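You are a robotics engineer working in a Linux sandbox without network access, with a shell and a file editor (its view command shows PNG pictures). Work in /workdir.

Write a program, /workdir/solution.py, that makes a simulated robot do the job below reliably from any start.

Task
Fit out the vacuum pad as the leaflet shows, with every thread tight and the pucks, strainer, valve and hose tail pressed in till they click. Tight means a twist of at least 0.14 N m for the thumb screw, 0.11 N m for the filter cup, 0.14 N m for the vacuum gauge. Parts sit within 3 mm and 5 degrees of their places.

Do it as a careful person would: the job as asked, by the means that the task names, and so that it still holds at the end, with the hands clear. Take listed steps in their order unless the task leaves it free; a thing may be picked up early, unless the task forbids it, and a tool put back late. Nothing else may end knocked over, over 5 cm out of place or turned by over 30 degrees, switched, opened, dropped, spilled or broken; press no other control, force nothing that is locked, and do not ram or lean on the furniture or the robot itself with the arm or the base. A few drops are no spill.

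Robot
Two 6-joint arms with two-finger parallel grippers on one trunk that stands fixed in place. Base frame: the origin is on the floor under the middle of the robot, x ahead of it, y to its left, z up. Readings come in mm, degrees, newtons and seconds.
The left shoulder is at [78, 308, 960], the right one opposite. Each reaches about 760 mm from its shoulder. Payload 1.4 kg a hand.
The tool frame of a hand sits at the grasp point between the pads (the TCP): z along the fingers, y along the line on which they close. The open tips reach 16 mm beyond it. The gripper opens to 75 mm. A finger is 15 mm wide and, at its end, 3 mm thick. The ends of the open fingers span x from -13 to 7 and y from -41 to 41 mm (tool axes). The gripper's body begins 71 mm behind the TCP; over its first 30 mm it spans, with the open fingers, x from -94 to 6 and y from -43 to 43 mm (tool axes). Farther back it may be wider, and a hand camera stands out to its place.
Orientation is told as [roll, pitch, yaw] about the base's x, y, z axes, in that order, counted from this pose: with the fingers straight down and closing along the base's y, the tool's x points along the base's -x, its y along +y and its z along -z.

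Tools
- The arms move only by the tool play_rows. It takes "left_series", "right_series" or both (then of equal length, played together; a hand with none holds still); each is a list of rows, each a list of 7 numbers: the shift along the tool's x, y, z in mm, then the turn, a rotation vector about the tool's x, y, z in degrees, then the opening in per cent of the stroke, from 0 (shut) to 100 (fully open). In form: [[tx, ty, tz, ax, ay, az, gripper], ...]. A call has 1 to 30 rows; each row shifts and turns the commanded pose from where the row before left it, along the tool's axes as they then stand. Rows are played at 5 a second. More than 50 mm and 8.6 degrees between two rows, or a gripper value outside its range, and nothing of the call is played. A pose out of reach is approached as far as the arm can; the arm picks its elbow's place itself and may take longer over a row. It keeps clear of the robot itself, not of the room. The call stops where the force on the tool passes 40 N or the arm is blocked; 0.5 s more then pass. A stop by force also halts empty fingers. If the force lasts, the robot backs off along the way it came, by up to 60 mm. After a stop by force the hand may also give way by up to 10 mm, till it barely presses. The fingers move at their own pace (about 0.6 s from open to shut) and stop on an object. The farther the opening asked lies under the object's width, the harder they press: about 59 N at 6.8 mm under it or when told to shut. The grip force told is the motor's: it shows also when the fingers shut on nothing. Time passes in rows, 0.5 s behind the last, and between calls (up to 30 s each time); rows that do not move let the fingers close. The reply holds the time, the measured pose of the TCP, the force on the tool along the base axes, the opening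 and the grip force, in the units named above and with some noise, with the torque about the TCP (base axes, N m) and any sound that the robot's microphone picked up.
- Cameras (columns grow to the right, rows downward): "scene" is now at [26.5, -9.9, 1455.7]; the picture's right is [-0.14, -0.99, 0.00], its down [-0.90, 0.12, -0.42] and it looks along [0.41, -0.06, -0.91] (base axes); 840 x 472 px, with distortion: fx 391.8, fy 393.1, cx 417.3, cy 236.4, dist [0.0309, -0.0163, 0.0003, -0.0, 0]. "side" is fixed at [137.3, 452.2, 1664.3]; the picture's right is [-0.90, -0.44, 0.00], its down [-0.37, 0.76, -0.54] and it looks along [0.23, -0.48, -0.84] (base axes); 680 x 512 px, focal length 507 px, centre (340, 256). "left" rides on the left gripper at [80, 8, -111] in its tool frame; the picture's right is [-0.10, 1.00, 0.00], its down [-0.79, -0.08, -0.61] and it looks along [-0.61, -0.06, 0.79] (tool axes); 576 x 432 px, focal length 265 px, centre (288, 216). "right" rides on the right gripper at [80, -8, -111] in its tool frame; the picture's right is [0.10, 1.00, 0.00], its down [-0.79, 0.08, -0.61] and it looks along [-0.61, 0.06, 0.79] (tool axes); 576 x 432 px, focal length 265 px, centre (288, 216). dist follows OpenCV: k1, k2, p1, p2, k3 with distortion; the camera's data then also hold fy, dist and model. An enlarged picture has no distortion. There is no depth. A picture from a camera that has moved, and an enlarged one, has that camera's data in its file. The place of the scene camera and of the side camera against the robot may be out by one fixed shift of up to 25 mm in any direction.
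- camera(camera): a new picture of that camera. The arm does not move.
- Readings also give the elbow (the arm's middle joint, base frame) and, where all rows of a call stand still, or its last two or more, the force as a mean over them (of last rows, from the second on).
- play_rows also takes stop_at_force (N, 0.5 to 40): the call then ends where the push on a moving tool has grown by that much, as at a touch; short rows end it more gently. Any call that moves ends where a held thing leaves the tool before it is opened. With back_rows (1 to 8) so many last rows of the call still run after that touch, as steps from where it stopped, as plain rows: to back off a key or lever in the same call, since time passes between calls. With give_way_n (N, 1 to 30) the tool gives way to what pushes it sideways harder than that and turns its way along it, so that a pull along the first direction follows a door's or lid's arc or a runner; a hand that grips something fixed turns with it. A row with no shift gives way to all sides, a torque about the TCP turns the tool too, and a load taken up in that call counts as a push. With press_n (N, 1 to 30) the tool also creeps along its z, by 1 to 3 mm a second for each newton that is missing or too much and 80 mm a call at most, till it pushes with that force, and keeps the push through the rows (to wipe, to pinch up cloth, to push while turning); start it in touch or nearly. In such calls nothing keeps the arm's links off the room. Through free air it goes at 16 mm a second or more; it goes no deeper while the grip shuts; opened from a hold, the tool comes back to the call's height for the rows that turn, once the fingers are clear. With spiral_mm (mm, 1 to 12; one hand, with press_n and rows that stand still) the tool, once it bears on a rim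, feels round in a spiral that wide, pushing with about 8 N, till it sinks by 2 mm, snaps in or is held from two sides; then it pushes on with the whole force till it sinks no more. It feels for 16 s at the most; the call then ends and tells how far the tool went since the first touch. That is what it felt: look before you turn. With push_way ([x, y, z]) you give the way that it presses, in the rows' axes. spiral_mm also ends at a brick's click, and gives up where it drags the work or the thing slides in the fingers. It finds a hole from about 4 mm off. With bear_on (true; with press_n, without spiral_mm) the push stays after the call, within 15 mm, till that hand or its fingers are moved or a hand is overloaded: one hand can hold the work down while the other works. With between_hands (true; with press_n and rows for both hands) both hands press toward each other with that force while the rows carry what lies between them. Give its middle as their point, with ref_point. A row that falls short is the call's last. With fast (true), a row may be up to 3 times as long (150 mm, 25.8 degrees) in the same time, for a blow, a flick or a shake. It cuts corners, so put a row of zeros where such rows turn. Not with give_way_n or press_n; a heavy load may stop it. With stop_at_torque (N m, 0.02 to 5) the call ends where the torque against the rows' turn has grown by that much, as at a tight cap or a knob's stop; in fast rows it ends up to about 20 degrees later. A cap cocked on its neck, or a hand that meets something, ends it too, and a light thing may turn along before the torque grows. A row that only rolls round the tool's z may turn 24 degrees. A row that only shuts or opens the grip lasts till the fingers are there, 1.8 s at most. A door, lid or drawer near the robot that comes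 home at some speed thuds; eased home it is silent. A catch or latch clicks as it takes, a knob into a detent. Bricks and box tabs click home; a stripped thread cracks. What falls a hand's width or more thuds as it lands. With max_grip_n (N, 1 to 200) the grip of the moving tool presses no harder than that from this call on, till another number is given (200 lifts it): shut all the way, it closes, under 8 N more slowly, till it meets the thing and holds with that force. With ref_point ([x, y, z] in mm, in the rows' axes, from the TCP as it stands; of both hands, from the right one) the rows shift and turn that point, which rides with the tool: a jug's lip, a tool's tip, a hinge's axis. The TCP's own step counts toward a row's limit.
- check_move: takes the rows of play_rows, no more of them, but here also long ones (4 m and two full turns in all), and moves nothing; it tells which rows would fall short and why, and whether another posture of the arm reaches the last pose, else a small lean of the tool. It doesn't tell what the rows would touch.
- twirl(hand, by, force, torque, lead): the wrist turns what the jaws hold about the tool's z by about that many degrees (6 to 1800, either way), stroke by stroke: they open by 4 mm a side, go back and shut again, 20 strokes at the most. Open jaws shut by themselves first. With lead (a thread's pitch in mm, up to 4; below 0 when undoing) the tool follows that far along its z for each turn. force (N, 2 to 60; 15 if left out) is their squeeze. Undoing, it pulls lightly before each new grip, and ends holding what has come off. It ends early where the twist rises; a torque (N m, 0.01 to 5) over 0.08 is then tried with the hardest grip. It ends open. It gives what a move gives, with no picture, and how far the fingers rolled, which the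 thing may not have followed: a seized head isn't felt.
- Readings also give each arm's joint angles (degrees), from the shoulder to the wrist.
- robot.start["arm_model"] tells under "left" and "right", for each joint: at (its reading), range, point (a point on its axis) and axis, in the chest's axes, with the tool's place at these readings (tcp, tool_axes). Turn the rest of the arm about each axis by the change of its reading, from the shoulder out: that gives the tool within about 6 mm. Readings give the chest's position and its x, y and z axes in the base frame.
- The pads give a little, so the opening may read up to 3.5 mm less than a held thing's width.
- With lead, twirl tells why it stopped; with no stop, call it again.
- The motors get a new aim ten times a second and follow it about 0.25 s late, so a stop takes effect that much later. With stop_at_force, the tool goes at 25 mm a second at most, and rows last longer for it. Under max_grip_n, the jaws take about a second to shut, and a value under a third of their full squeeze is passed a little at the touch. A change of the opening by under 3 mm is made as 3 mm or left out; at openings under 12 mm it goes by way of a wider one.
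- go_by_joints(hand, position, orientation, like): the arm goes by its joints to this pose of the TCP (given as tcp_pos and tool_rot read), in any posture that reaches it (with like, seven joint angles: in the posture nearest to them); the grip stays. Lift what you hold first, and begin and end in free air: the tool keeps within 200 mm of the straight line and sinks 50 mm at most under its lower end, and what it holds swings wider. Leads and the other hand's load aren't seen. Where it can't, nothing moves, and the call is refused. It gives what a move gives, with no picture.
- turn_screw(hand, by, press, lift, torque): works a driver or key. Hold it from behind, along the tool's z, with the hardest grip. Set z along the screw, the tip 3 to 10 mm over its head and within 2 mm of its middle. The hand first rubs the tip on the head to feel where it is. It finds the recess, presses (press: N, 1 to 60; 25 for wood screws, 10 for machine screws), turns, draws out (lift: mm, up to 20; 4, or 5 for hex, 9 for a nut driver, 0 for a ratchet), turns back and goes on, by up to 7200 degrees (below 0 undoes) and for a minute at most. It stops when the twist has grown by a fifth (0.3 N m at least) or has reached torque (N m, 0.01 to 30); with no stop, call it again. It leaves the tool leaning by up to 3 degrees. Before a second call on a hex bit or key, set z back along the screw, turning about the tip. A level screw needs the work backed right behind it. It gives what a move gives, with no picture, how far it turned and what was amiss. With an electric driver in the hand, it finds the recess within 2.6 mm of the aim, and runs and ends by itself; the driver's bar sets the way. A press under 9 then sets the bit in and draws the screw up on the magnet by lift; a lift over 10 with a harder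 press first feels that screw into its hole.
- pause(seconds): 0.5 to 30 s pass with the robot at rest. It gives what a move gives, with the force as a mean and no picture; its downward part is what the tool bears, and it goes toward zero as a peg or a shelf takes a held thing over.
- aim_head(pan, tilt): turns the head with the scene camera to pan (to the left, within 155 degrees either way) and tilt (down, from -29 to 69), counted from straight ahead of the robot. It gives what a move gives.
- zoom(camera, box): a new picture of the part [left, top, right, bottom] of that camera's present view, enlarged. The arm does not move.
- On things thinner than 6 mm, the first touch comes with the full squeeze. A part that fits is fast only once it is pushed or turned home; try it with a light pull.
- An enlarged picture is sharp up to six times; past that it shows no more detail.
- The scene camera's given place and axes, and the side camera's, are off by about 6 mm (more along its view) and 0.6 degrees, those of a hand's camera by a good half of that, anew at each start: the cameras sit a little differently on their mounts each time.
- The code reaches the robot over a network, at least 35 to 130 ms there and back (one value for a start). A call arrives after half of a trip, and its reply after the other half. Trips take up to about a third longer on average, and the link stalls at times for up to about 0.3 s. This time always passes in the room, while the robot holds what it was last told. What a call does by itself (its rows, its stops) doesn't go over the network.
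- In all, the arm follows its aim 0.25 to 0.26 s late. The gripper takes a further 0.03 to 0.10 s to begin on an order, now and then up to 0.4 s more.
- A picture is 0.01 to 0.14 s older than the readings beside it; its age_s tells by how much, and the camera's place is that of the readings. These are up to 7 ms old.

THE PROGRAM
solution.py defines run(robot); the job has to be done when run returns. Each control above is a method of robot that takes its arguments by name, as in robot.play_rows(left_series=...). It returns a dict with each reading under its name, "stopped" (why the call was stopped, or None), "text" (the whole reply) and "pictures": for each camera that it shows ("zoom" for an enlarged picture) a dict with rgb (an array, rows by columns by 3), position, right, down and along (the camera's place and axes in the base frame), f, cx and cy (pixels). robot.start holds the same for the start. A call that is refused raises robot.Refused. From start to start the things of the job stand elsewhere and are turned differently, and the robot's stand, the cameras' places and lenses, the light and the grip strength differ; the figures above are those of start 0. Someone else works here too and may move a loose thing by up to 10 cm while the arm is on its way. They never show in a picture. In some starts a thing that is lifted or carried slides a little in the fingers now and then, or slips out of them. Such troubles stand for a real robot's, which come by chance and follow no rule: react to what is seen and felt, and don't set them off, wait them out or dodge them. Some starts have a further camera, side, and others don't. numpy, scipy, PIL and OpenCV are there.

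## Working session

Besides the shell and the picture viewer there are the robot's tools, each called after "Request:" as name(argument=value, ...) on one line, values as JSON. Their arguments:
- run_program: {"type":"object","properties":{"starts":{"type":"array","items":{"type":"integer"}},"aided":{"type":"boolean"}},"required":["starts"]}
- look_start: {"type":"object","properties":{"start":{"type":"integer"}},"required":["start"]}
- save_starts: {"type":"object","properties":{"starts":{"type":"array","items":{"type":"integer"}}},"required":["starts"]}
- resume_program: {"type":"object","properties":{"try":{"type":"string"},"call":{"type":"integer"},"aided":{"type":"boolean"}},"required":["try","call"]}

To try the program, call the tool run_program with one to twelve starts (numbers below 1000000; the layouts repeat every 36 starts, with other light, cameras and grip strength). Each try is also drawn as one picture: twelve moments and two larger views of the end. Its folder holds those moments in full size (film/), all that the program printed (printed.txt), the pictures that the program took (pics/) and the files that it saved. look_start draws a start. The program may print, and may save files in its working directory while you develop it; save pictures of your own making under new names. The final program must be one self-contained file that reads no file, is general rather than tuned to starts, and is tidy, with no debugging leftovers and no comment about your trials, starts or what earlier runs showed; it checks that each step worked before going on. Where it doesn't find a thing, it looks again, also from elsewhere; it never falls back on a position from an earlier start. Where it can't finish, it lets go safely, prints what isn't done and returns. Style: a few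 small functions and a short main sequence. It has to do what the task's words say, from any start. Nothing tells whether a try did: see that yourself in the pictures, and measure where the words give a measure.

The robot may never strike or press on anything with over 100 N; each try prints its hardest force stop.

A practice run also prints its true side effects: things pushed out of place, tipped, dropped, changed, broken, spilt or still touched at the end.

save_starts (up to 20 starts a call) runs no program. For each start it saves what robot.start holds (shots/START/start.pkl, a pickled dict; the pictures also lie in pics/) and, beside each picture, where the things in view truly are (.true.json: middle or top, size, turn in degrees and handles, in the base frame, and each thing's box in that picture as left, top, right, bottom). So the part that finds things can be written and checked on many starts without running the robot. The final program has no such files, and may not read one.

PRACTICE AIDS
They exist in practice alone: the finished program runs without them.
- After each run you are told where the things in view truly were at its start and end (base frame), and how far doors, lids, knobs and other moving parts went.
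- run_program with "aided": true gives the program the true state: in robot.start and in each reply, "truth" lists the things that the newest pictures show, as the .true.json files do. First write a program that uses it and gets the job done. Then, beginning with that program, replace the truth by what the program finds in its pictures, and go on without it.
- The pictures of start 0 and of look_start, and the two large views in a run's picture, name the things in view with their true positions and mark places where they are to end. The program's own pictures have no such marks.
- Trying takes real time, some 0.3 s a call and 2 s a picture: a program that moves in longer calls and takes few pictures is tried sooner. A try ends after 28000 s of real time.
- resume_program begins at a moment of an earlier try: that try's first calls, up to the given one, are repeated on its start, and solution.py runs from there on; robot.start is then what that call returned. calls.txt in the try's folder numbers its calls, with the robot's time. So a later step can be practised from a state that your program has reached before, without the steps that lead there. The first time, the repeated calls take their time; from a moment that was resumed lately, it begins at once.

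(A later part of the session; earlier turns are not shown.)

```bash
cd /workdir && cat src/g_bench.py src/i_main.py
```

```text
# ---------------------------------------------------------------- what the robot knows of the table

TABLE_EDGE = 200  # how far the table reaches from the middle of the boards toward the robot


class Bench:
    """The things on the table, in a frame that is tied to the head camera and levelled by the pad."""

    def __init__(self, robot):
        self.link, self.random = Link(robot), np.random.default_rng(0)
        self.hands = [Hand(self.link, name) for name in SIDES]
        self.pad, self.loose, self.fitted, self.doubted = None, [], [], []
        self.upset = False  # whether a step has failed since the table was last surveyed

    def open(self):
        """Find the pad, the boards and the leaflet."""
        for hand in self.hands:
            hand.park()
        self.link.call("aim_head", pan=0, tilt=56)
        self.head = view_of(self.link.call("camera", camera="scene")["pictures"]["scene"])
        overview, view = self.photograph()
        levelling = about(view.eye, swing(self.pad.T[:3, 2], Z))
        self.head.C = overview.C = view.C = levelling @ view.C
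        self.pad.T = levelling @ self.pad.T
        self.table = self.pad.T[2, 3] - PAD_HEIGHT
        middle = self.pad.middle() * [1, 1, 0] + self.table * Z
        self.boards = [find_fixture(view, f"{name} board", middle - 285 * side * Y, [self.pad]) for name, side in SIDES.items()]
        self.homes = [board.T for board in self.boards]
        self.centre = np.mean(self.homes, 0)[:3, 3]
        self.leaflet = find_fixture(overview, "leaflet", self.centre + 185 * X, [self.pad])
        self.view, self.overview = view, overview  # DEBUG

    def things(self, *left_out):
        every = [self.pad, *self.boards, self.leaflet, *self.loose, *self.fitted]
        return [thing for thing in every if thing not in left_out and all(thing is not hand.held for hand in self.hands)]

    def relief(self, *left_out):
        return Relief(self.things(*left_out), self.table)

    def host(self, kind):
        return next(thing for thing in [self.pad, *self.fitted] if thing.kind == kind)

    def move_work(self, move):
        """Move the pad with all that is fitted to it."""
        for thing in self.pad, *self.fitted:
            thing.T = move @ thing.T

    def photograph(self):
        """An overview and a sharp view of the table from the head camera; also finds the pad in them."""
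        head = self.head

        def enlarged(pixel, width):
            return view_of(self.link.zoom("scene", np.array(pixel), width, head.size), head.C)

        overview = enlarged(head.centre, head.size[0])
        if self.pad is None:
            self.pad = Thing("pad", spot_pad(overview))
            self.corners = head.project(self.pad.middle() + list(itertools.product((-260, 400), (-560, 560), [-18])))
        low, high = np.maximum(self.corners.min(0), 0), np.minimum(self.corners.max(0), head.size)
        extent = head.size * head.focal / SHARP
        counts = np.ceil((high - low - 8) / (extent - 8)).astype(int)
        middles = itertools.product(*map(np.linspace, low + extent / 2, high - extent / 2, counts))
        view = stitch([enlarged(middle, extent[0]) for middle in middles], overview, SHARP)
        view.white = overview.white = plate_white(view, self.pad.T)
        if hasattr(self, "table"):
            pad = follow_flat(view, self.pad, self.fitted)
        else:
            pad = refine(view, self.pad, (), 14, (0.5, 0.5, 2), 16, (10, 1))
            pad = refine(view, pad, (), 4, (0.2, 0.2, 0.5), 4, (10, 1))
        self.move_work(pad.T @ inv(self.pad.T))
        return overview, view

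    def survey(self):
        """Bring the places of all things up to date with the head camera."""
        for hand in self.hands:
            hand.park(self.relief())
        _, view = self.photograph()
        for board in self.boards:
            board.T = follow_flat(view, board, [self.pad]).T
        ground, known, self.loose = [self.pad, *self.boards, *self.fitted], self.loose, []
        for thing in known:
            seen = locate(view, thing.kind, thing.T[None], 6, ground, (2, 2), 1, self.loose)
            if seen.quality > PARTS[thing.kind].sure - 0.06:
                self.loose.append(thing if norm(seen.middle() - thing.middle()) < 4 else seen)
        self.find_parts(view)
        self.view = view  # DEBUG
        shot("survey", view, self.things(self.leaflet))  # DEBUG

    def find_parts(self, view):
        """Look in a view for the parts that are neither fitted nor known to lie somewhere."""
        ground = [self.pad, *self.boards]
        relief = Relief(ground + self.fitted, self.table)
        points = view.on_level(np.mgrid[:view.size[0], :view.size[1]].T, self.table + 5) - self.centre
        free = (points[..., 0] > 5 - TABLE_EDGE) & (points[..., 0] < 330) & (abs(points[..., 1]) < 560)
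        free &= ~cover(view, [self.leaflet], 5) & (cv2.erode(view.rgb.max(2), np.ones((9, 9))) > 0)
        maps = clue_maps(view, view.scale(self.centre))
        maps["whiter"] *= ~cover(view, [Thing("plate", self.pad.T)], 2)
        for kind, part in PARTS.items():
            for _ in range(part.count - sum(thing.kind == kind for thing in self.loose + self.fitted)):
                taken = self.loose + self.fitted
                clue = sum(maps[name] for name in part.clues) * (free & ~cover(view, taken, 2))
                thing = find_part(view, kind, clue, ground, relief, taken, [other for other in self.doubted if other.kind == kind])
                if thing:
                    self.loose.append(thing)
                    note("found", kind, thing.quality, thing.middle() - self.table * Z, angle_between(thing.T[:3, 2], Z))  # DEBUG

    def spots(self, relief, keep_out=0):
        """A few free, level places within easy reach, at least keep_out to the side of the pad's middle."""
        grid = np.mgrid[self.centre[0] - TABLE_EDGE + 60:560:20, -560:561:20, :1].reshape(3, -1).T
        disc = np.vstack([radius * SPINS[:, :3, 0] for radius in (0, 12, 24, 36)])
        heights = relief.under(grid[:, None] + disc)
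        grid[:, 2] = heights[:, 0, 0]
        level = (heights[..., -1].max(1) - heights[..., 0].min(1) < 2) & (grid[:, 2] < self.table + PAD_HEIGHT + 2)
        grid = grid[level & (abs(grid[:, 1] - self.pad.middle()[1]) >= keep_out) & (abs(grid[:, 1] - self.centre[1]) < 520)]
        chosen = []
        for aim in itertools.product((330, 430), (-430, -280, -130, 130, 280, 430), [0]):
            chosen += [norm((grid - aim)[:, :2], axis=1).argmin()] if len(grid) else []
        return grid[np.unique(chosen).astype(int)]

    def route(self, kind, goal, *left_out, keep_out=0):
        relief = self.relief(*left_out)
        return Route(self.hands, kind, goal, relief, self.spots(relief, keep_out))

    def nearest_hand(self, point):
        return min(self.hands, key=lambda hand: norm(point - arm_base(hand.side)))

    def outlooks(self, hand, point, distances, lean, relief):
        """Some tool poses from which the hand's camera sees the point."""
        random, n = self.random, 6000
        leans = turn(random.uniform(-lean, lean, (n, 3)) * [1, 1, 0]) @ turn(Z, random.uniform(-180, 180, n))
        ahead = carry(hand.mount, random.uniform(*distances, (n, 1)) * unit(np.array([0, -0.3, 1])))
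        poses = pose(point) @ leans @ pose(axes=DOWN) @ pose(-ahead)
        poses = poses[hand.reach(poses)[1] > 8][:800]
        return poses[relief.room(pose([10, 0, -25]) @ poses, hand_skin(75)) == len(Relief.MARGINS)]

    def tour(self, hand, point, count, relief):
        """Outlooks on a point that are as unlike each other as may be, in a handy order."""
        poses = self.outlooks(hand, point, (190, 270), 32, relief)
        if len(poses) < count:
            return poses
        q = hand.reach(poses)[0] * [2, 1, 1, 1, 1.5, 0.6]
        chosen = [abs(hand.reach(poses)[0] - hand.joints()).max(1).argmin()]
        while len(chosen) < count:
            chosen.append(np.min([norm(q - q[k], axis=1) for k in chosen], 0).argmax())
        for k in range(1, count):
            chosen[k:] = sorted(chosen[k:], key=lambda other: abs(q[other] - q[chosen[k - 1]]).max())
        return poses[chosen]

    def calibrate(self, hand, board):
        """Learn the arm's errors from its camera's views of the pad and of the board on its side."""
        relief = Relief(self.things(), self.table + 85)
        for _ in range(3):
            hand.forget()
            misses = []
            for fixture, count in (self.pad, 8), (board, 3):
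                for target in self.tour(hand, fixture.middle() + 15 * Z, count, relief):
                    hand.travel(target, relief)
                    view, seen = hand.look(), Thing(fixture.kind, fixture.T)
                    if len(hand.sightings) < 4:
                        view.white = plate_white(view, self.pad.T)
                        seen = search(view, seen, hand.fingers(), 55)
                    seen = refine(view, seen, hand.fingers(), 18, 3, 8, (10, 10))
                    misses.append(norm(seen.middle() - fixture.middle()))
                    if seen.quality > 0.6 and (len(hand.sightings) < 4 or misses[-1] < 12):
                        hand.learn(fixture.T @ inv(seen.T) @ view.C)
                        if fixture is self.pad:
                            hand.white = 350 * unit(plate_white(view, seen.T))
            note("calibrated", hand.name, np.array(misses), len(hand.sightings))  # DEBUG
            if len(hand.sightings) > 6 and np.median(misses[4:]) < 5:
                return hand.park(relief)
        raise Trouble(f"the {hand.name} hand's camera does not make out the pad")

    def use(self, hand):
        """Get the other arm out of the way."""
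        for other in self.hands:
            if other is not hand and not other.parked:
                other.park(self.relief())

    def visit(self, hand, thing):
        """A close view of a thing, from as steeply above as the hand can get."""
        relief, point = self.relief(), thing.middle()
        poses = self.outlooks(hand, point, 150 + thing.shape.radius + np.array([0, 40]), 55, relief)
        if not len(poses):
            raise Trouble(f"the {thing.kind} is out of the {hand.name} hand's sight")
        slant = angle_between((poses @ hand.mount)[:, :3, 3] - point, Z)
        self.use(hand)
        hand.travel(poses[(abs(slant - 30).clip(4) + abs(hand.reach(poses)[0] - hand.joints()).max(1) / 6).argmin()], relief, 60)
        return hand.look(point, thing.shape.radius + 28)

    def around(self, hand, thing):
        """What may hide a thing from the hand's camera."""
        near = [other for other in self.things(thing, self.leaflet)
                if norm(other.middle() - thing.middle()) < other.shape.radius + thing.shape.radius + 15]
        return hand.fingers() + near

    def confirm(self, thing, seen):
        """Take over the pose in which a loose part was seen, or give the part up as lost."""
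        note(" seen", thing.kind, seen.quality, seen.middle() - thing.middle(), angle_between(seen.T[:3, 2], Z))  # DEBUG
        if not convincing(seen):
            self.loose.remove(thing)
            self.doubted.append(thing)
            raise Trouble(f"the {thing.kind} is not where it was")
        thing.T = seen.T

    def inspect(self, hand, thing):
        """Make out from close by how a loose part lies."""
        view = self.visit(hand, thing)
        seen = recognise(view, thing, self.around(hand, thing), self.relief(thing))
        shot("inspect", view, [seen], thing=thing, others=self.around(hand, thing), head=self.view)  # DEBUG
        self.confirm(thing, seen)

    def sight_held(self, hand, view):
        """Correct where the held part sits in the fingers, between which it may have turned or slid."""
        held, tool = hand.held, hand.pose()

        def located(pitches, play):
            poses = tool @ about(12 * Z, turn(Y, pitches)) @ hand.hold
            return locate(view, held.kind, poses, 4, hand.fingers(), (1.5, 0.4, 1.5, 0.05, play, 0.2), 2, axes=tool[:3, :3])

        kept, turned = located([0], 0.6), located([0, 5, -5, 10, -10, 17, -17, 25, -25], 5)
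        seen = turned if turned.quality > kept.quality + 0.04 else kept
        note(" held", seen.quality, gap(hand.hold, inv(tool) @ seen.T))  # DEBUG
        if seen.quality > 0.4:
            held.T, hand.hold = seen.T, inv(tool) @ seen.T

    def sight_work(self, hand, kind, point, half=80):
        """A view of a point of the work, in which its pad or manifold and any held part are located again."""
        view, host = hand.look(point, half), self.host(kind)
        others = hand.fingers() + [thing for thing in (*self.fitted, hand.held) if thing and thing is not host]
        for radius, least in (10, 0.55), (30, 0.62), (5, 0.45):
            seen = refine(view, host, others, radius, (0, 0, radius / 12), 0, (3, 3, 1.5, 0.3, 0.3, 0.7))
            note(" work", kind, seen.quality, gap(host.T, seen.T))  # DEBUG
            if seen.quality > least:
                break
        else:
            shot("lost work", view, [seen], others=others)  # DEBUG
            raise Trouble(f"the {kind} is not where it was")
        self.move_work(seen.T @ inv(host.T))
        if hand.held:
            self.sight_held(hand, view)
            shot("aim", view, [host, hand.held], others=others)  # DEBUG
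        return view


# ---------------------------------------------------------------- the job

def leaflet_steps():
    return [
        Seat("manifold", "pad", (0, -109, -17), 0, slide_in, rest_home),
        *(Seat("screw", "manifold", (x, -36, 6), 14, peck_in, screw_home) for x in (40, -40)),
        *(Seat("puck", "pad", (x, y, 0), 9, peck_in, click_home) for x, y in PUCK_HOLES),
        Seat("strainer", "pad", (0, 0, 0), 9, peck_in, click_home),
        Seat("long strip", "pad", (0, 60, 1.5), 0, lay_in, press_home, yaw=180),
        *(Seat("short strip", "pad", (x, 1, 1.5), 0, lay_in, press_home, yaw=90) for x in (75, -75)),
        Seat("long strip", "pad", (0, -60, 1.5), 0, lay_in, press_home, yaw=180),
        Seat("fence", "pad", (114, 0, -17), 12, peck_in, press_home, yaw=90),
        Seat("cartridge", "manifold", (-28, 0, 30), 11, peck_in, press_home),
        Seat("cup", "manifold", (-28, 0, 24), 30, peck_in, screw_home),
        Seat("gauge", "manifold", (22, 0, 24), 11, peck_in, screw_home),
        Seat("hose tail", "manifold", (-67, 0, 24), 11, peck_in, click_home),
        Seat("valve", "manifold", (66.5, 0, 24), 11, peck_in, click_home),
    ]


def fit_part(bench, seat):
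    """Bring a part onto its seat, unless it is there already, and make it fast."""
    if seat.thing is None:
        hand = fetch(bench, seat)
        seat.clicks = bench.link.clicks
        seat.put(bench, hand, seat)
        seat.thing = let_go(hand)
        bench.loose.remove(seat.thing)
        bench.fitted.append(seat.thing)
    else:
        hand = bench.nearest_hand(seat.thing.middle())
        bench.visit(hand, seat.thing)
    behold(bench, hand, seat)
    seat.fasten(bench, seat)
    seat.thing.T, seat.done = seat.pose(bench) if seat.kind != "manifold" else seat.thing.T, True


def prepare(bench):
    """Clear the pad's way and draw it near."""
    pad = bench.pad.middle()
    for thing in list(bench.loose):
        points = carry(thing.T, thing.shape.corners)
        if pad[0] > 394 and (abs(points[:, 1] - pad[1]) < 140)[points[:, 0] < pad[0] + 100].any():
            route = bench.route(thing.kind, None, thing, keep_out=200)
            set_down(bench, take(bench, thing, route), route)
    draw_near(bench)


def recover(bench):
    """Lay down what a hand still holds, get the hands clear and look at the table anew."""
    for hand in bench.hands:
        if not hand.parked:
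            if hand.held and abs(hand.reading("grip_width") - hand.width) < 4:
                lift(hand)
                set_down(bench, hand, bench.route(hand.held.kind, None, keep_out=200))
            else:
                hand.width = min(hand.reading("grip_width"), 60)
                let_go(hand)
    bench.survey()


def persist(bench, action, *arguments, tries=4):
    """Do something, recovering and trying again after trouble; returns whether it got done."""
    for attempt in range(tries):
        try:
            if attempt or bench.upset:
                recover(bench)
            bench.upset = False
            action(bench, *arguments)
            return True
        except Trouble as trouble:
            bench.upset = True
            note("TROUBLE", trouble, bench.link.reply["time"])  # DEBUG
    return False
```

```bash
cd /workdir && cat src/h_skills.py
```

```text
# ---------------------------------------------------------------- taking and laying down

SQUEEZE = {"cup": 24, "cartridge": 30}  # newtons; all else takes the full grip
LEEWAY = 3  # by how much a grip may have turned out deeper than planned


def one_grip(hand):
    """The grip that a hand has on its part."""
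    return Grips(inv(hand.hold)[None], np.array([hand.width]), np.zeros(1))


def take(bench, thing, route):
    """Pick up a loose part in a way that suits its route; returns the hand."""
    grasp = route.grasp(thing, bench.relief(thing), bench.random)
    bench.inspect(grasp.hand if grasp else bench.nearest_hand(thing.middle()), thing)
    for _ in range(4):
        grasp = route.grasp(thing, bench.relief(thing), bench.random)
        if not grasp:
            raise Trouble(f"no way to take the {thing.kind}")
        hand, before = grasp.hand, thing.T
        note("take", thing.kind, hand.name, grasp.cost, "tilt", angle_between(grasp.tool[:3, 2], -Z), grasp.width, grasp.opening)  # DEBUG
        bench.use(hand)
        hand.travel(hover(grasp.tool), bench.relief(), min(grasp.opening, 75))
        view = hand.look(thing.middle(), thing.shape.radius + 15)
        seen = locate(view, thing.kind, thing.T[None], 10, bench.around(hand, thing), (3, 3, 0.8, 1.5, 1.5, 3), 1)
        shot("hover", view, [seen], others=hand.fingers())  # DEBUG
        bench.confirm(thing, seen)
        tool = thing.T @ inv(before) @ grasp.tool
        if norm(gap(grasp.tool, tool)[:3]) < 5:
            break
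    hand.line(hover(tool, 14))
    hand.settle(tool)
    missed = gap(tool, hand.pose())
    width = hand.grip(0, SQUEEZE.get(thing.kind, 200)) if norm(missed[:3]) < 4 else 0
    note(" grip", width, missed)  # DEBUG
    if not -4 < width - grasp.width < 2:
        hand.grip(min(grasp.opening, 75))
        hand.line(hover(tool))
        raise Trouble(f"the fingers missed the {thing.kind}")
    hand.held, hand.width, hand.source = thing, grasp.width, hand.pose()
    hand.hold = inv(tool @ step(missed * [1, 0, 1, 0, 1, 0])) @ thing.T
    lift(hand)
    if "strip" in thing.kind:
        tell_side(hand, (width + hand.reading("grip_width")) / 2)
    bench.sight_held(hand, hand.look(thing.middle(), thing.shape.radius + 10))
    return hand


def lift(hand):
    """Raise the held part, or leave it where it is if it is stuck there."""
    here = hand.pose()
    hand.line(hover(here), 12)
    if hover(here)[2, 3] - hand.pose()[2, 3] > 6:
        hand.line(here, 12)
        raise Trouble(f"the {let_go(hand).kind} is stuck")


def tell_side(hand, width):
    """A strip is a millimetre higher than wide, so the fingers' width tells which of its faces they hold."""
    note(" strip width", width, hand.width)  # DEBUG
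    if abs(hand.hold[1, 1]) < 0.95 and abs(hand.hold[1, 2]) < 0.95:
        return
    hand.width = 13 if width > 11.2 else 12
    if (hand.width == 13) != (abs(hand.hold[1, 2]) > 0.7):
        hand.hold = hand.hold @ turn(X, 90)
        hand.held.T = hand.pose() @ hand.hold


def let_go(hand):
    """Open the fingers a little and draw back."""
    here, thing = hand.pose(), hand.held
    hand.follow([here], rest=0)
    hand.held = None
    hand.grip(hand.width + 8)
    hand.line(hover(here, 12), 8, rest=0)
    hand.line(hover(here))
    return thing


def set_down(bench, hand, route):
    """Lay the held part on the spot from which its route goes on best."""
    costs, stop = route.by_stop(hand, one_grip(hand))
    tool, rest = stop(0) if np.isfinite(costs[0]) else (pose(2 * Z) @ hand.source, hand.source @ hand.hold)
    note("set down", costs[0], tool[:3, 3], "tilt", angle_between(tool[:3, 2], -Z), angle_between((tool @ hand.hold)[:3, 2], Z))  # DEBUG
    hand.travel(hover(tool), route.relief)
    hand.line(hover(tool, 8))
    hand.settle(tool)
    let_go(hand).T = rest


def fetch(bench, seat):
    """Get a part into a hand such that the hand can bring it to the seat; returns the hand."""
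    kind = seat.kind
    for _ in range(5):
        things = [thing for thing in bench.loose if thing.kind == kind]
        if not things:
            raise Trouble(f"no {kind} is to be seen")
        if len(things) > 1:
            route = bench.route(kind, seat.goal(bench))
            grasps = [route.grasp(thing, bench.relief(thing), bench.random) for thing in things]
            things = [things[np.argmin([grasp.cost if grasp else np.inf for grasp in grasps])]]
        route = bench.route(kind, seat.goal(bench), things[0])
        hand = take(bench, things[0], route)
        straight = bench.route(kind, seat.goal(bench, LEEWAY)).straight(hand, one_grip(hand))[0][0]
        if straight < RESTAGE + 10 or straight < route.by_stop(hand, one_grip(hand))[0][0] + 3:
            return hand
        set_down(bench, hand, route)
    raise Trouble(f"no fitting grip on the {kind}")


# ---------------------------------------------------------------- fitting parts

FLUSH = 2.2  # how far a part that is home may seem to stand up


class Seat:
    """Where a part belongs on its host, the height at which it meets its opening, and how it is put and made fast."""

    def __init__(self, kind, host, place, entry, put, fasten, yaw=0):
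        self.kind, self.host, self.T = kind, host, pose(place) @ turn(Z, yaw)
        self.entry, self.put, self.fasten = entry, put, fasten
        self.ready = {"screw": 7.5, "cup": 10, "fence": 20}.get(kind, entry - 2 if entry else 5)  # the most that it stands up once put
        self.thing, self.done, self.clicks = None, False, 0

    def pose(self, bench):
        return bench.host(self.host).T @ self.T

    def goal(self, bench, leeway=0):
        """The pose as far down as the fingers have to bring the part."""
        return self.pose(bench) @ pose(Z * (leeway + (4 if self.put is peck_in else 2)))


def arrive(bench, hand, seat, start):
    """Carry the held part to a start pose (in the seat's frame) and take aim there.

    Returns a function that gives the tool pose for any such pose, and one that tells the part's present one."""
    goal = seat.goal(bench, LEEWAY)
    costs, tool = bench.route(seat.kind, goal).straight(hand, one_grip(hand))
    spin = inv(goal) @ tool(0) @ hand.hold

    def tool_at(T):
        return seat.pose(bench) @ T @ spin @ inv(hand.hold)

    note("arrive", seat.kind, costs[0], "tilt", angle_between(tool(0)[:3, 2], -Z))  # DEBUG
    hand.travel(pose(22 * Z) @ tool_at(start), bench.relief())
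    hand.line(tool_at(start))
    bench.sight_work(hand, seat.host, seat.pose(bench)[:3, 3], max(80, hand.held.shape.radius + 20))
    return tool_at, lambda: gap(seat.pose(bench), hand.pose() @ hand.hold @ inv(spin))


def peck_in(bench, hand, seat):
    """Dip the part onto its opening, each time a little elsewhere, until it sinks in."""
    tool_at, offset = arrive(bench, hand, seat, pose((seat.entry + 12) * Z))

    def dip(aim, *heights):
        hand.follow(tool_at(pose(np.outer(seat.entry + np.array(heights), Z)) @ aim))
        return offset()[:3] - seat.entry * Z

    centre = np.zeros(3)
    for n in range(30):
        if n % 6 == 0:
            centre -= dip(pose(centre), 13, 13, 10, 7, 4) * [0.6, 0.6, 0]
            note("  dry", offset())  # DEBUG
            bench.sight_work(hand, seat.host, seat.pose(bench)[:3, 3], max(80, hand.held.shape.radius + 20))
        twist = np.sin(2.1 * n) * min(1, n / 6) * (seat.kind == "fence")
        aim = pose(centre + carry(turn(Z, 137.5 * n), 0.5 * np.sqrt(n) * X)) @ turn(Z, twist)
        landed = dip(aim, 10, 10, 7, 4, 1, -2, -5)
        note("  peck", aim[:2, 3] - centre[:2], landed, hand.reading("ft_force")[2])  # DEBUG
        if landed[2] < -2.5 and dip(aim, -7, -9)[2] < -4.5:
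            note("  sank", offset(), hand.reading("ft_force")[2])  # DEBUG
            hand.line(pose(-min(offset()[2] - 5, 25) * Z * (seat.kind == "cup")) @ hand.pose(), 3)
            stir(hand, (0, 2, 4, 5, 2, 0) if seat.fasten is screw_home else (0,))
            note("  down", offset(), hand.reading("ft_force")[2])  # DEBUG
            return
    raise Trouble(f"the {seat.kind} does not find its hole")


def stir(hand, radii):
    """Circle with the held part under a light push, so that it drops as deep as it will."""
    centre = hand.pose()
    for radius in radii:
        centre[2, 3] = hand.pose()[2, 3] - 1
        hand.follow(pose(radius * SPINS[::3 if radius else 12, :3, 0]) @ centre, -2.5 * Z, rest=0)
        note("   stir", hand.pose()[:3, 3] - centre[:3, 3], hand.reading("ft_force")[2])  # DEBUG


def slide_in(bench, hand, seat):
    """Set the manifold on the pad's board and slide its nipple into the plate."""
    tool_at, offset = arrive(bench, hand, seat, pose([0, -18, 14]))
    inward = seat.pose(bench)[:3, 1]
    for n in range(10):
        aside = 0.7 * (n // 2) * (-1) ** (n // 2)
        hand.settle(tool_at(pose([aside, -15, 1])))
        hand.line(tool_at(pose([aside, -15, 0])), push=-1.5 * Z)
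        hand.line(tool_at(pose([aside, 0, 0])), 2, push=1.5 * inward - 1.5 * Z, rest=2)
        note("  slide", offset())  # DEBUG
        if offset()[1] > -8:
            hand.line(tool_at(pose(Y)), 2, push=4.5 * inward - 1.5 * Z, rest=3)
            note("  slide", offset())  # DEBUG
            return
    raise Trouble("the manifold's nipple does not find its hole")


def lay_in(bench, hand, seat):
    """Dip a corner of the strip into the groove, slide it against the end at the seat's +x and a side, and lay it flat."""
    along, across, _, place = seat.pose(bench)[:3].T
    side = np.sign(across @ (arm_base(hand.side) - place))
    corner = SHAPES[seat.kind].corners.max(0) * [1, side, -1]

    def tipped(x, y, z, roll, pitch):
        return pose([x, side * y, z]) @ about(corner, turn(Y, pitch) @ turn(X, -side * roll))

    def ease_to(stance, push):
        hand.line(tool_at(tipped(*stance)), 1.5, 2, push=push @ np.array([along, side * across, -Z]), rest=2)
        note("  lay", stance, offset(), hand.reading("ft_force"))  # DEBUG
        return offset()

    tool_at, offset = arrive(bench, hand, seat, tipped(-4, -3, 20, 16, 3))
    for _ in range(5):
        hand.settle(tool_at(tipped(-4, -3, 10, 16, 3)))
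        bench.sight_work(hand, seat.host, place, 100)
        ease_to((-4, -3, 1.5, 16, 3), (0, 0, 1))
        if ease_to((0.5, -3, 1.5, 16, 3), (1, 0, 1.5))[0] < 3.5:
            ease_to((0.5, -3, 1.5, 16, 0), (1, 0, 2))
            ease_to((0.5, 0.5, 0.5, 16, 0), (0.5, 1.5, 2))
            ease_to((0.5, 0.5, 0, 0, 0), (0, 1.5, 2.5))
            for x, y in (-1, 0), (0, -1), (1, 0), (0, 1):
                ease_to((x, y, 0, 0, 0), (1.5 * x, 1.5 * y, 3))
            if ease_to((0, 0, 0, 0, 0), (0, 0, 5))[2] < 2.8:
                return
        hand.line(pose(15 * Z) @ hand.pose(), 5)
    raise Trouble(f"the {seat.kind} does not go into the groove")


def unseat(bench, seat, reason):
    """Count the part on a seat as loose again."""
    bench.fitted.remove(seat.thing)
    bench.loose.append(seat.thing)
    seat.thing = None
    raise Trouble(f"the {seat.kind} {reason}")


def behold(bench, hand, seat):
    """Look whether the part stands on its seat; returns how far it is off (mm, degrees)."""
    thing, kind = seat.thing, seat.kind
    for again in False, True:
        if again or angle_between(carry(hand.pose(), hand.mount[:3, 3]) - thing.middle(), Z) > 50:
            bench.visit(hand, thing)
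        view = bench.sight_work(hand, seat.host, thing.middle(), max(70, thing.shape.radius + 20))
        others, place = bench.around(hand, thing), seat.pose(bench)
        if kind in ROUND:
            seen = locate(view, kind, place @ pose(np.outer(np.arange(0, 13, 2), Z)), 0.5, others, (0.4, 0.4, 4, 1.5, 1.5, 1))
        else:
            seen = locate(view, kind, place @ pose(np.outer([0, 5, 10], Z)[:3 if kind == "fence" else 1]), 3, others, (2, 1.5), 1)
        off = gap(place, seen.T)
        note("measure", kind, seen.quality, off)  # DEBUG
        shot("measure", view, [seen], others=others, crop=(thing.middle(), thing.shape.radius + 20))  # DEBUG
        thing.T = seen.T
        if seen.quality > 0.44 and norm(off[:2]) < 4.5 and off[2] < seat.ready:
            return off
    unseat(bench, seat, "is not on its seat")


def fingertip(bench, points, relief, slant=30):
    """The best hand and tool poses to have the shut fingertips at these points, in one attitude; or None."""
    leans = turn(np.array(list(itertools.product(range(-slant, slant + 1, 10), repeat=2))) @ [X, Y])
    attitude = (leans[:, None] @ SPINS).reshape(-1, 4, 4) @ pose(axes=DOWN)
    tips = carry(attitude, np.array([[6, 3, 16], [6, -3, 16], [-6, 3, 16], [-6, -3, 16]]))
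    weights = np.exp(-tips[..., 2:] + tips[..., 2:].min(1, keepdims=True))
    lowest = (tips * weights).sum(1) / weights.sum(1) * [1, 1, 0] + tips[..., 2:].min(1) * Z
    tools = pose(np.array(points)[:, None] - lowest) @ attitude
    costs = np.array([sum(tool_costs(hand, pose(2 * Z) @ row, [0], relief) for row in tools) for hand in bench.hands])
    costs += 6 * np.array([[hand.parked] for hand in bench.hands]) + bench.random.uniform(0, 0.5, costs.shape)
    which, best = np.unravel_index(costs.argmin(), costs.shape)
    if not np.isfinite(costs.min()):
        raise Trouble("no way to get the fingertips there")
    return bench.hands[which], tools[:, best]


def poke(bench, seat, x, force):
    """Press on the part, x from its middle, up to the force or to a click; returns how far it then stands up."""
    spot = carry(seat.pose(bench), np.array([x, 0, seat.thing.shape.corners[:, 2].max()]))
    hand, (tool,) = fingertip(bench, [spot], bench.relief(seat.thing))
    tool, clicks = inv(bench.pad.T) @ tool, bench.link.clicks
    bench.use(hand)
    hand.travel(pose(35 * Z) @ bench.pad.T @ tool, bench.relief(), 0)
    bench.sight_work(hand, seat.host, spot)
    tool, rise = bench.pad.T @ tool, np.clip(gap(seat.pose(bench), seat.thing.T)[2], 0, 12)
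    hand.settle(pose((rise + 5) * Z) @ tool)
    hand.line(pose((rise - 3) * Z) @ tool, 1.5)

    def press(push):
        hand.follow([pose((hand.pose() - tool)[2, 3] * Z) @ tool], -push * Z, rest=2)
        note("  poke", push, hand.reading("ft_force"), hand.pose()[:3, 3] - tool[:3, 3])  # DEBUG

    for push in np.linspace(0, force, int(force / 4) + 1)[1:]:
        if bench.link.clicks == clicks:
            press(push)
    press(4)
    rise = (hand.pose() - tool)[2, 3]
    hand.line(pose(35 * Z) @ tool)
    hand.grip(50)
    seat.thing.T = seat.pose(bench) @ pose(max(rise, 0) * Z)
    note("stands", seat.kind, rise)  # DEBUG
    return rise


def rest_home(bench, seat):
    off = gap(seat.pose(bench), seat.thing.T)
    if norm(off[:3]) > 2.6 or norm(off[3:]) > 3:
        unseat(bench, seat, "does not lie right")


def click_home(bench, seat):
    for _ in range(3):
        rise = poke(bench, seat, 0, 4 if bench.link.clicks > seat.clicks else 33)
        if bench.link.clicks > seat.clicks and abs(rise) < FLUSH:
            return
    unseat(bench, seat, "does not click home")


def press_home(bench, seat):
    reach = 0 if seat.kind in ROUND else seat.thing.shape.corners[:, 0].max() - 15
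    for _ in range(2):
        rises = [poke(bench, seat, x, 8 if "strip" in seat.kind else 20) for x in {-reach, reach}]
        if max(map(abs, rises)) < FLUSH:
            return
    unseat(bench, seat, "does not go down")


SLIP_GRIP = {"screw": 45, "gauge": 24, "cup": 24}  # newtons, at which the fingers slip before the thread suffers
TIGHT = 0.19  # N m


def turning_range(bench, seat):
    """The hand that can turn a seated part the farthest in one stroke, and its tool poses for that stroke."""
    (height, width), best = ROUND[seat.kind][0], (0, None, None)
    relief, top = bench.relief(seat.thing), seat.thing.shape.corners[:, 2].max()
    tools = seat.pose(bench) @ turn(Z, np.arange(0, -720, -10)) @ pose((top - 9 + 16) * Z, DOWN)
    for hand in bench.hands:
        q, margin = hand.reach(tools)
        fine = (margin > 3) & (hand.reach(hover(tools, 30))[1] > 1) & (relief.room(tools, hand_skin(width, width + 8)) > 1)
        for first in range(36):
            count = np.argmin(np.append(fine[first:first + 21], False))
            score = count + margin[first:first + count + 1].min().clip(0, 20) / 10 - 3 * hand.parked
            if count > 3 and score > best[0]:
                best = score, hand, tools[first:first + count]
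    if best[1] is None:
        raise Trouble(f"no room to turn the {seat.kind}")
    return best[1:]


def twist(bench, seat, way, most):
    """Turn the part in (way 1) or out (way -1) by up to so many degrees; returns after how many it was tight, or None."""
    hand, tools = turning_range(bench, seat)
    width, before = ROUND[seat.kind][0][1], bench.pad.T
    bench.use(hand)
    hand.travel(hover(tools[::way][0], 30), bench.relief(), width + 9)
    rise = behold(bench, hand, seat)[2]
    tools = pose(rise / 2 * Z) @ bench.pad.T @ inv(before) @ tools[::way]
    hand.settle(tools[0])
    hand.width, span, stops, turned = width, 10 * (len(tools) - 1), 0, 0
    slow = about(seat.pose(bench)[:3, 3], turn(Z, -np.arange(1, min(span, 70), 4))) @ tools[0]
    note("strokes", hand.name, span, way)  # DEBUG
    while turned < most and stops < 2:
        reached = norm(gap(hand.pose(), tools)[:, 3:], axis=1).argmin()
        hand.play([hand.aim], [width + 9])
        hand.follow(np.vstack([tools[reached::-2], tools[:1]]), fast=True)
        hand.grip(0, SLIP_GRIP[seat.kind] * (1 if way > 0 else 1.4))
        stop = {"stop_at_torque": TIGHT if stops else 0.13} if way > 0 else {}
        reply = hand.follow(slow if stops else tools[::2], -2.5 * Z * (way > 0), rest=0, fast=True, **stop)
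        stops, turned = stops + 1 if reply["stopped"] else 0, turned + span
        note("  stroke", reply["time"], hand.reading("grip_width"), gap(tools[0], hand.pose()), hand.reading("ft_torque")[2], stops)  # DEBUG
    PROBE[0](bench, hand, seat, tools)  # DEBUG
    let_go(hand)
    return turned if stops == 2 else None


def screw_home(bench, seat):
    """Turn the part in till it is tight, and out again if it got tight before it was down."""
    for _ in range(3):
        turned = twist(bench, seat, 1, 3600)
        rise = poke(bench, seat, 0, 4)
        if turned and abs(rise) < FLUSH:
            return
        if turned:
            twist(bench, seat, -1, turned + 200)
    raise Trouble(f"the {seat.kind} does not get tight")


def draw_near(bench):
    """Pull the pad by its rim toward the robot, as far as the table's edge allows, so that the arms reach all of it."""
    corners = carry(bench.pad.T, bench.pad.shape.corners)
    pull = min(bench.pad.T[0, 3] - 360, corners[:, 0].min() - (bench.centre[0] - TABLE_EDGE - 45))
    if pull < 20:
        return
    rims = bench.pad.T @ pose([[-85.5, -25, 0], [85.5, -25, 0], [7, -70.7, 0], [7, 70.7, 0]]) @ turn(Z, [90, 90, 0, 0])
    tools = rims[rims[:, 0, 3].argmin()] @ HALF_TURNS[:2, None] @ turn(Y, np.arange(-20, 21, 10)) @ pose(12.5 * Z, DOWN)
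    tools, relief = tools.reshape(-1, 4, 4), bench.relief()
    costs = np.array([tool_costs(hand, pose(8 * Z) @ tools, [17], relief) for hand in bench.hands])
    which, best = np.unravel_index(costs.argmin(), costs.shape)
    hand, grip = bench.hands[which], inv(bench.pad.T) @ tools[best]
    bench.use(hand)
    hand.travel(hover(tools[best], 25), relief, 17)
    bench.sight_work(hand, "pad", tools[best][:3, 3], 100)
    hand.settle(hover(bench.pad.T @ grip, 7))
    hand.line(bench.pad.T @ grip, 2, push=-2 * Z)
    width, here = hand.grip(0, 40), hand.pose()
    if width > 4:
        hand.line(pose(-pull * X) @ here, 6, push=-10 * X)
    note("drag", pull, width, hand.pose()[:3, 3] - here[:3, 3])  # DEBUG
    bench.move_work(pose((hand.pose()[:3, 3] - here[:3, 3]) * [1, 1, 0]))
    hand.width = 9
    let_go(hand)
```

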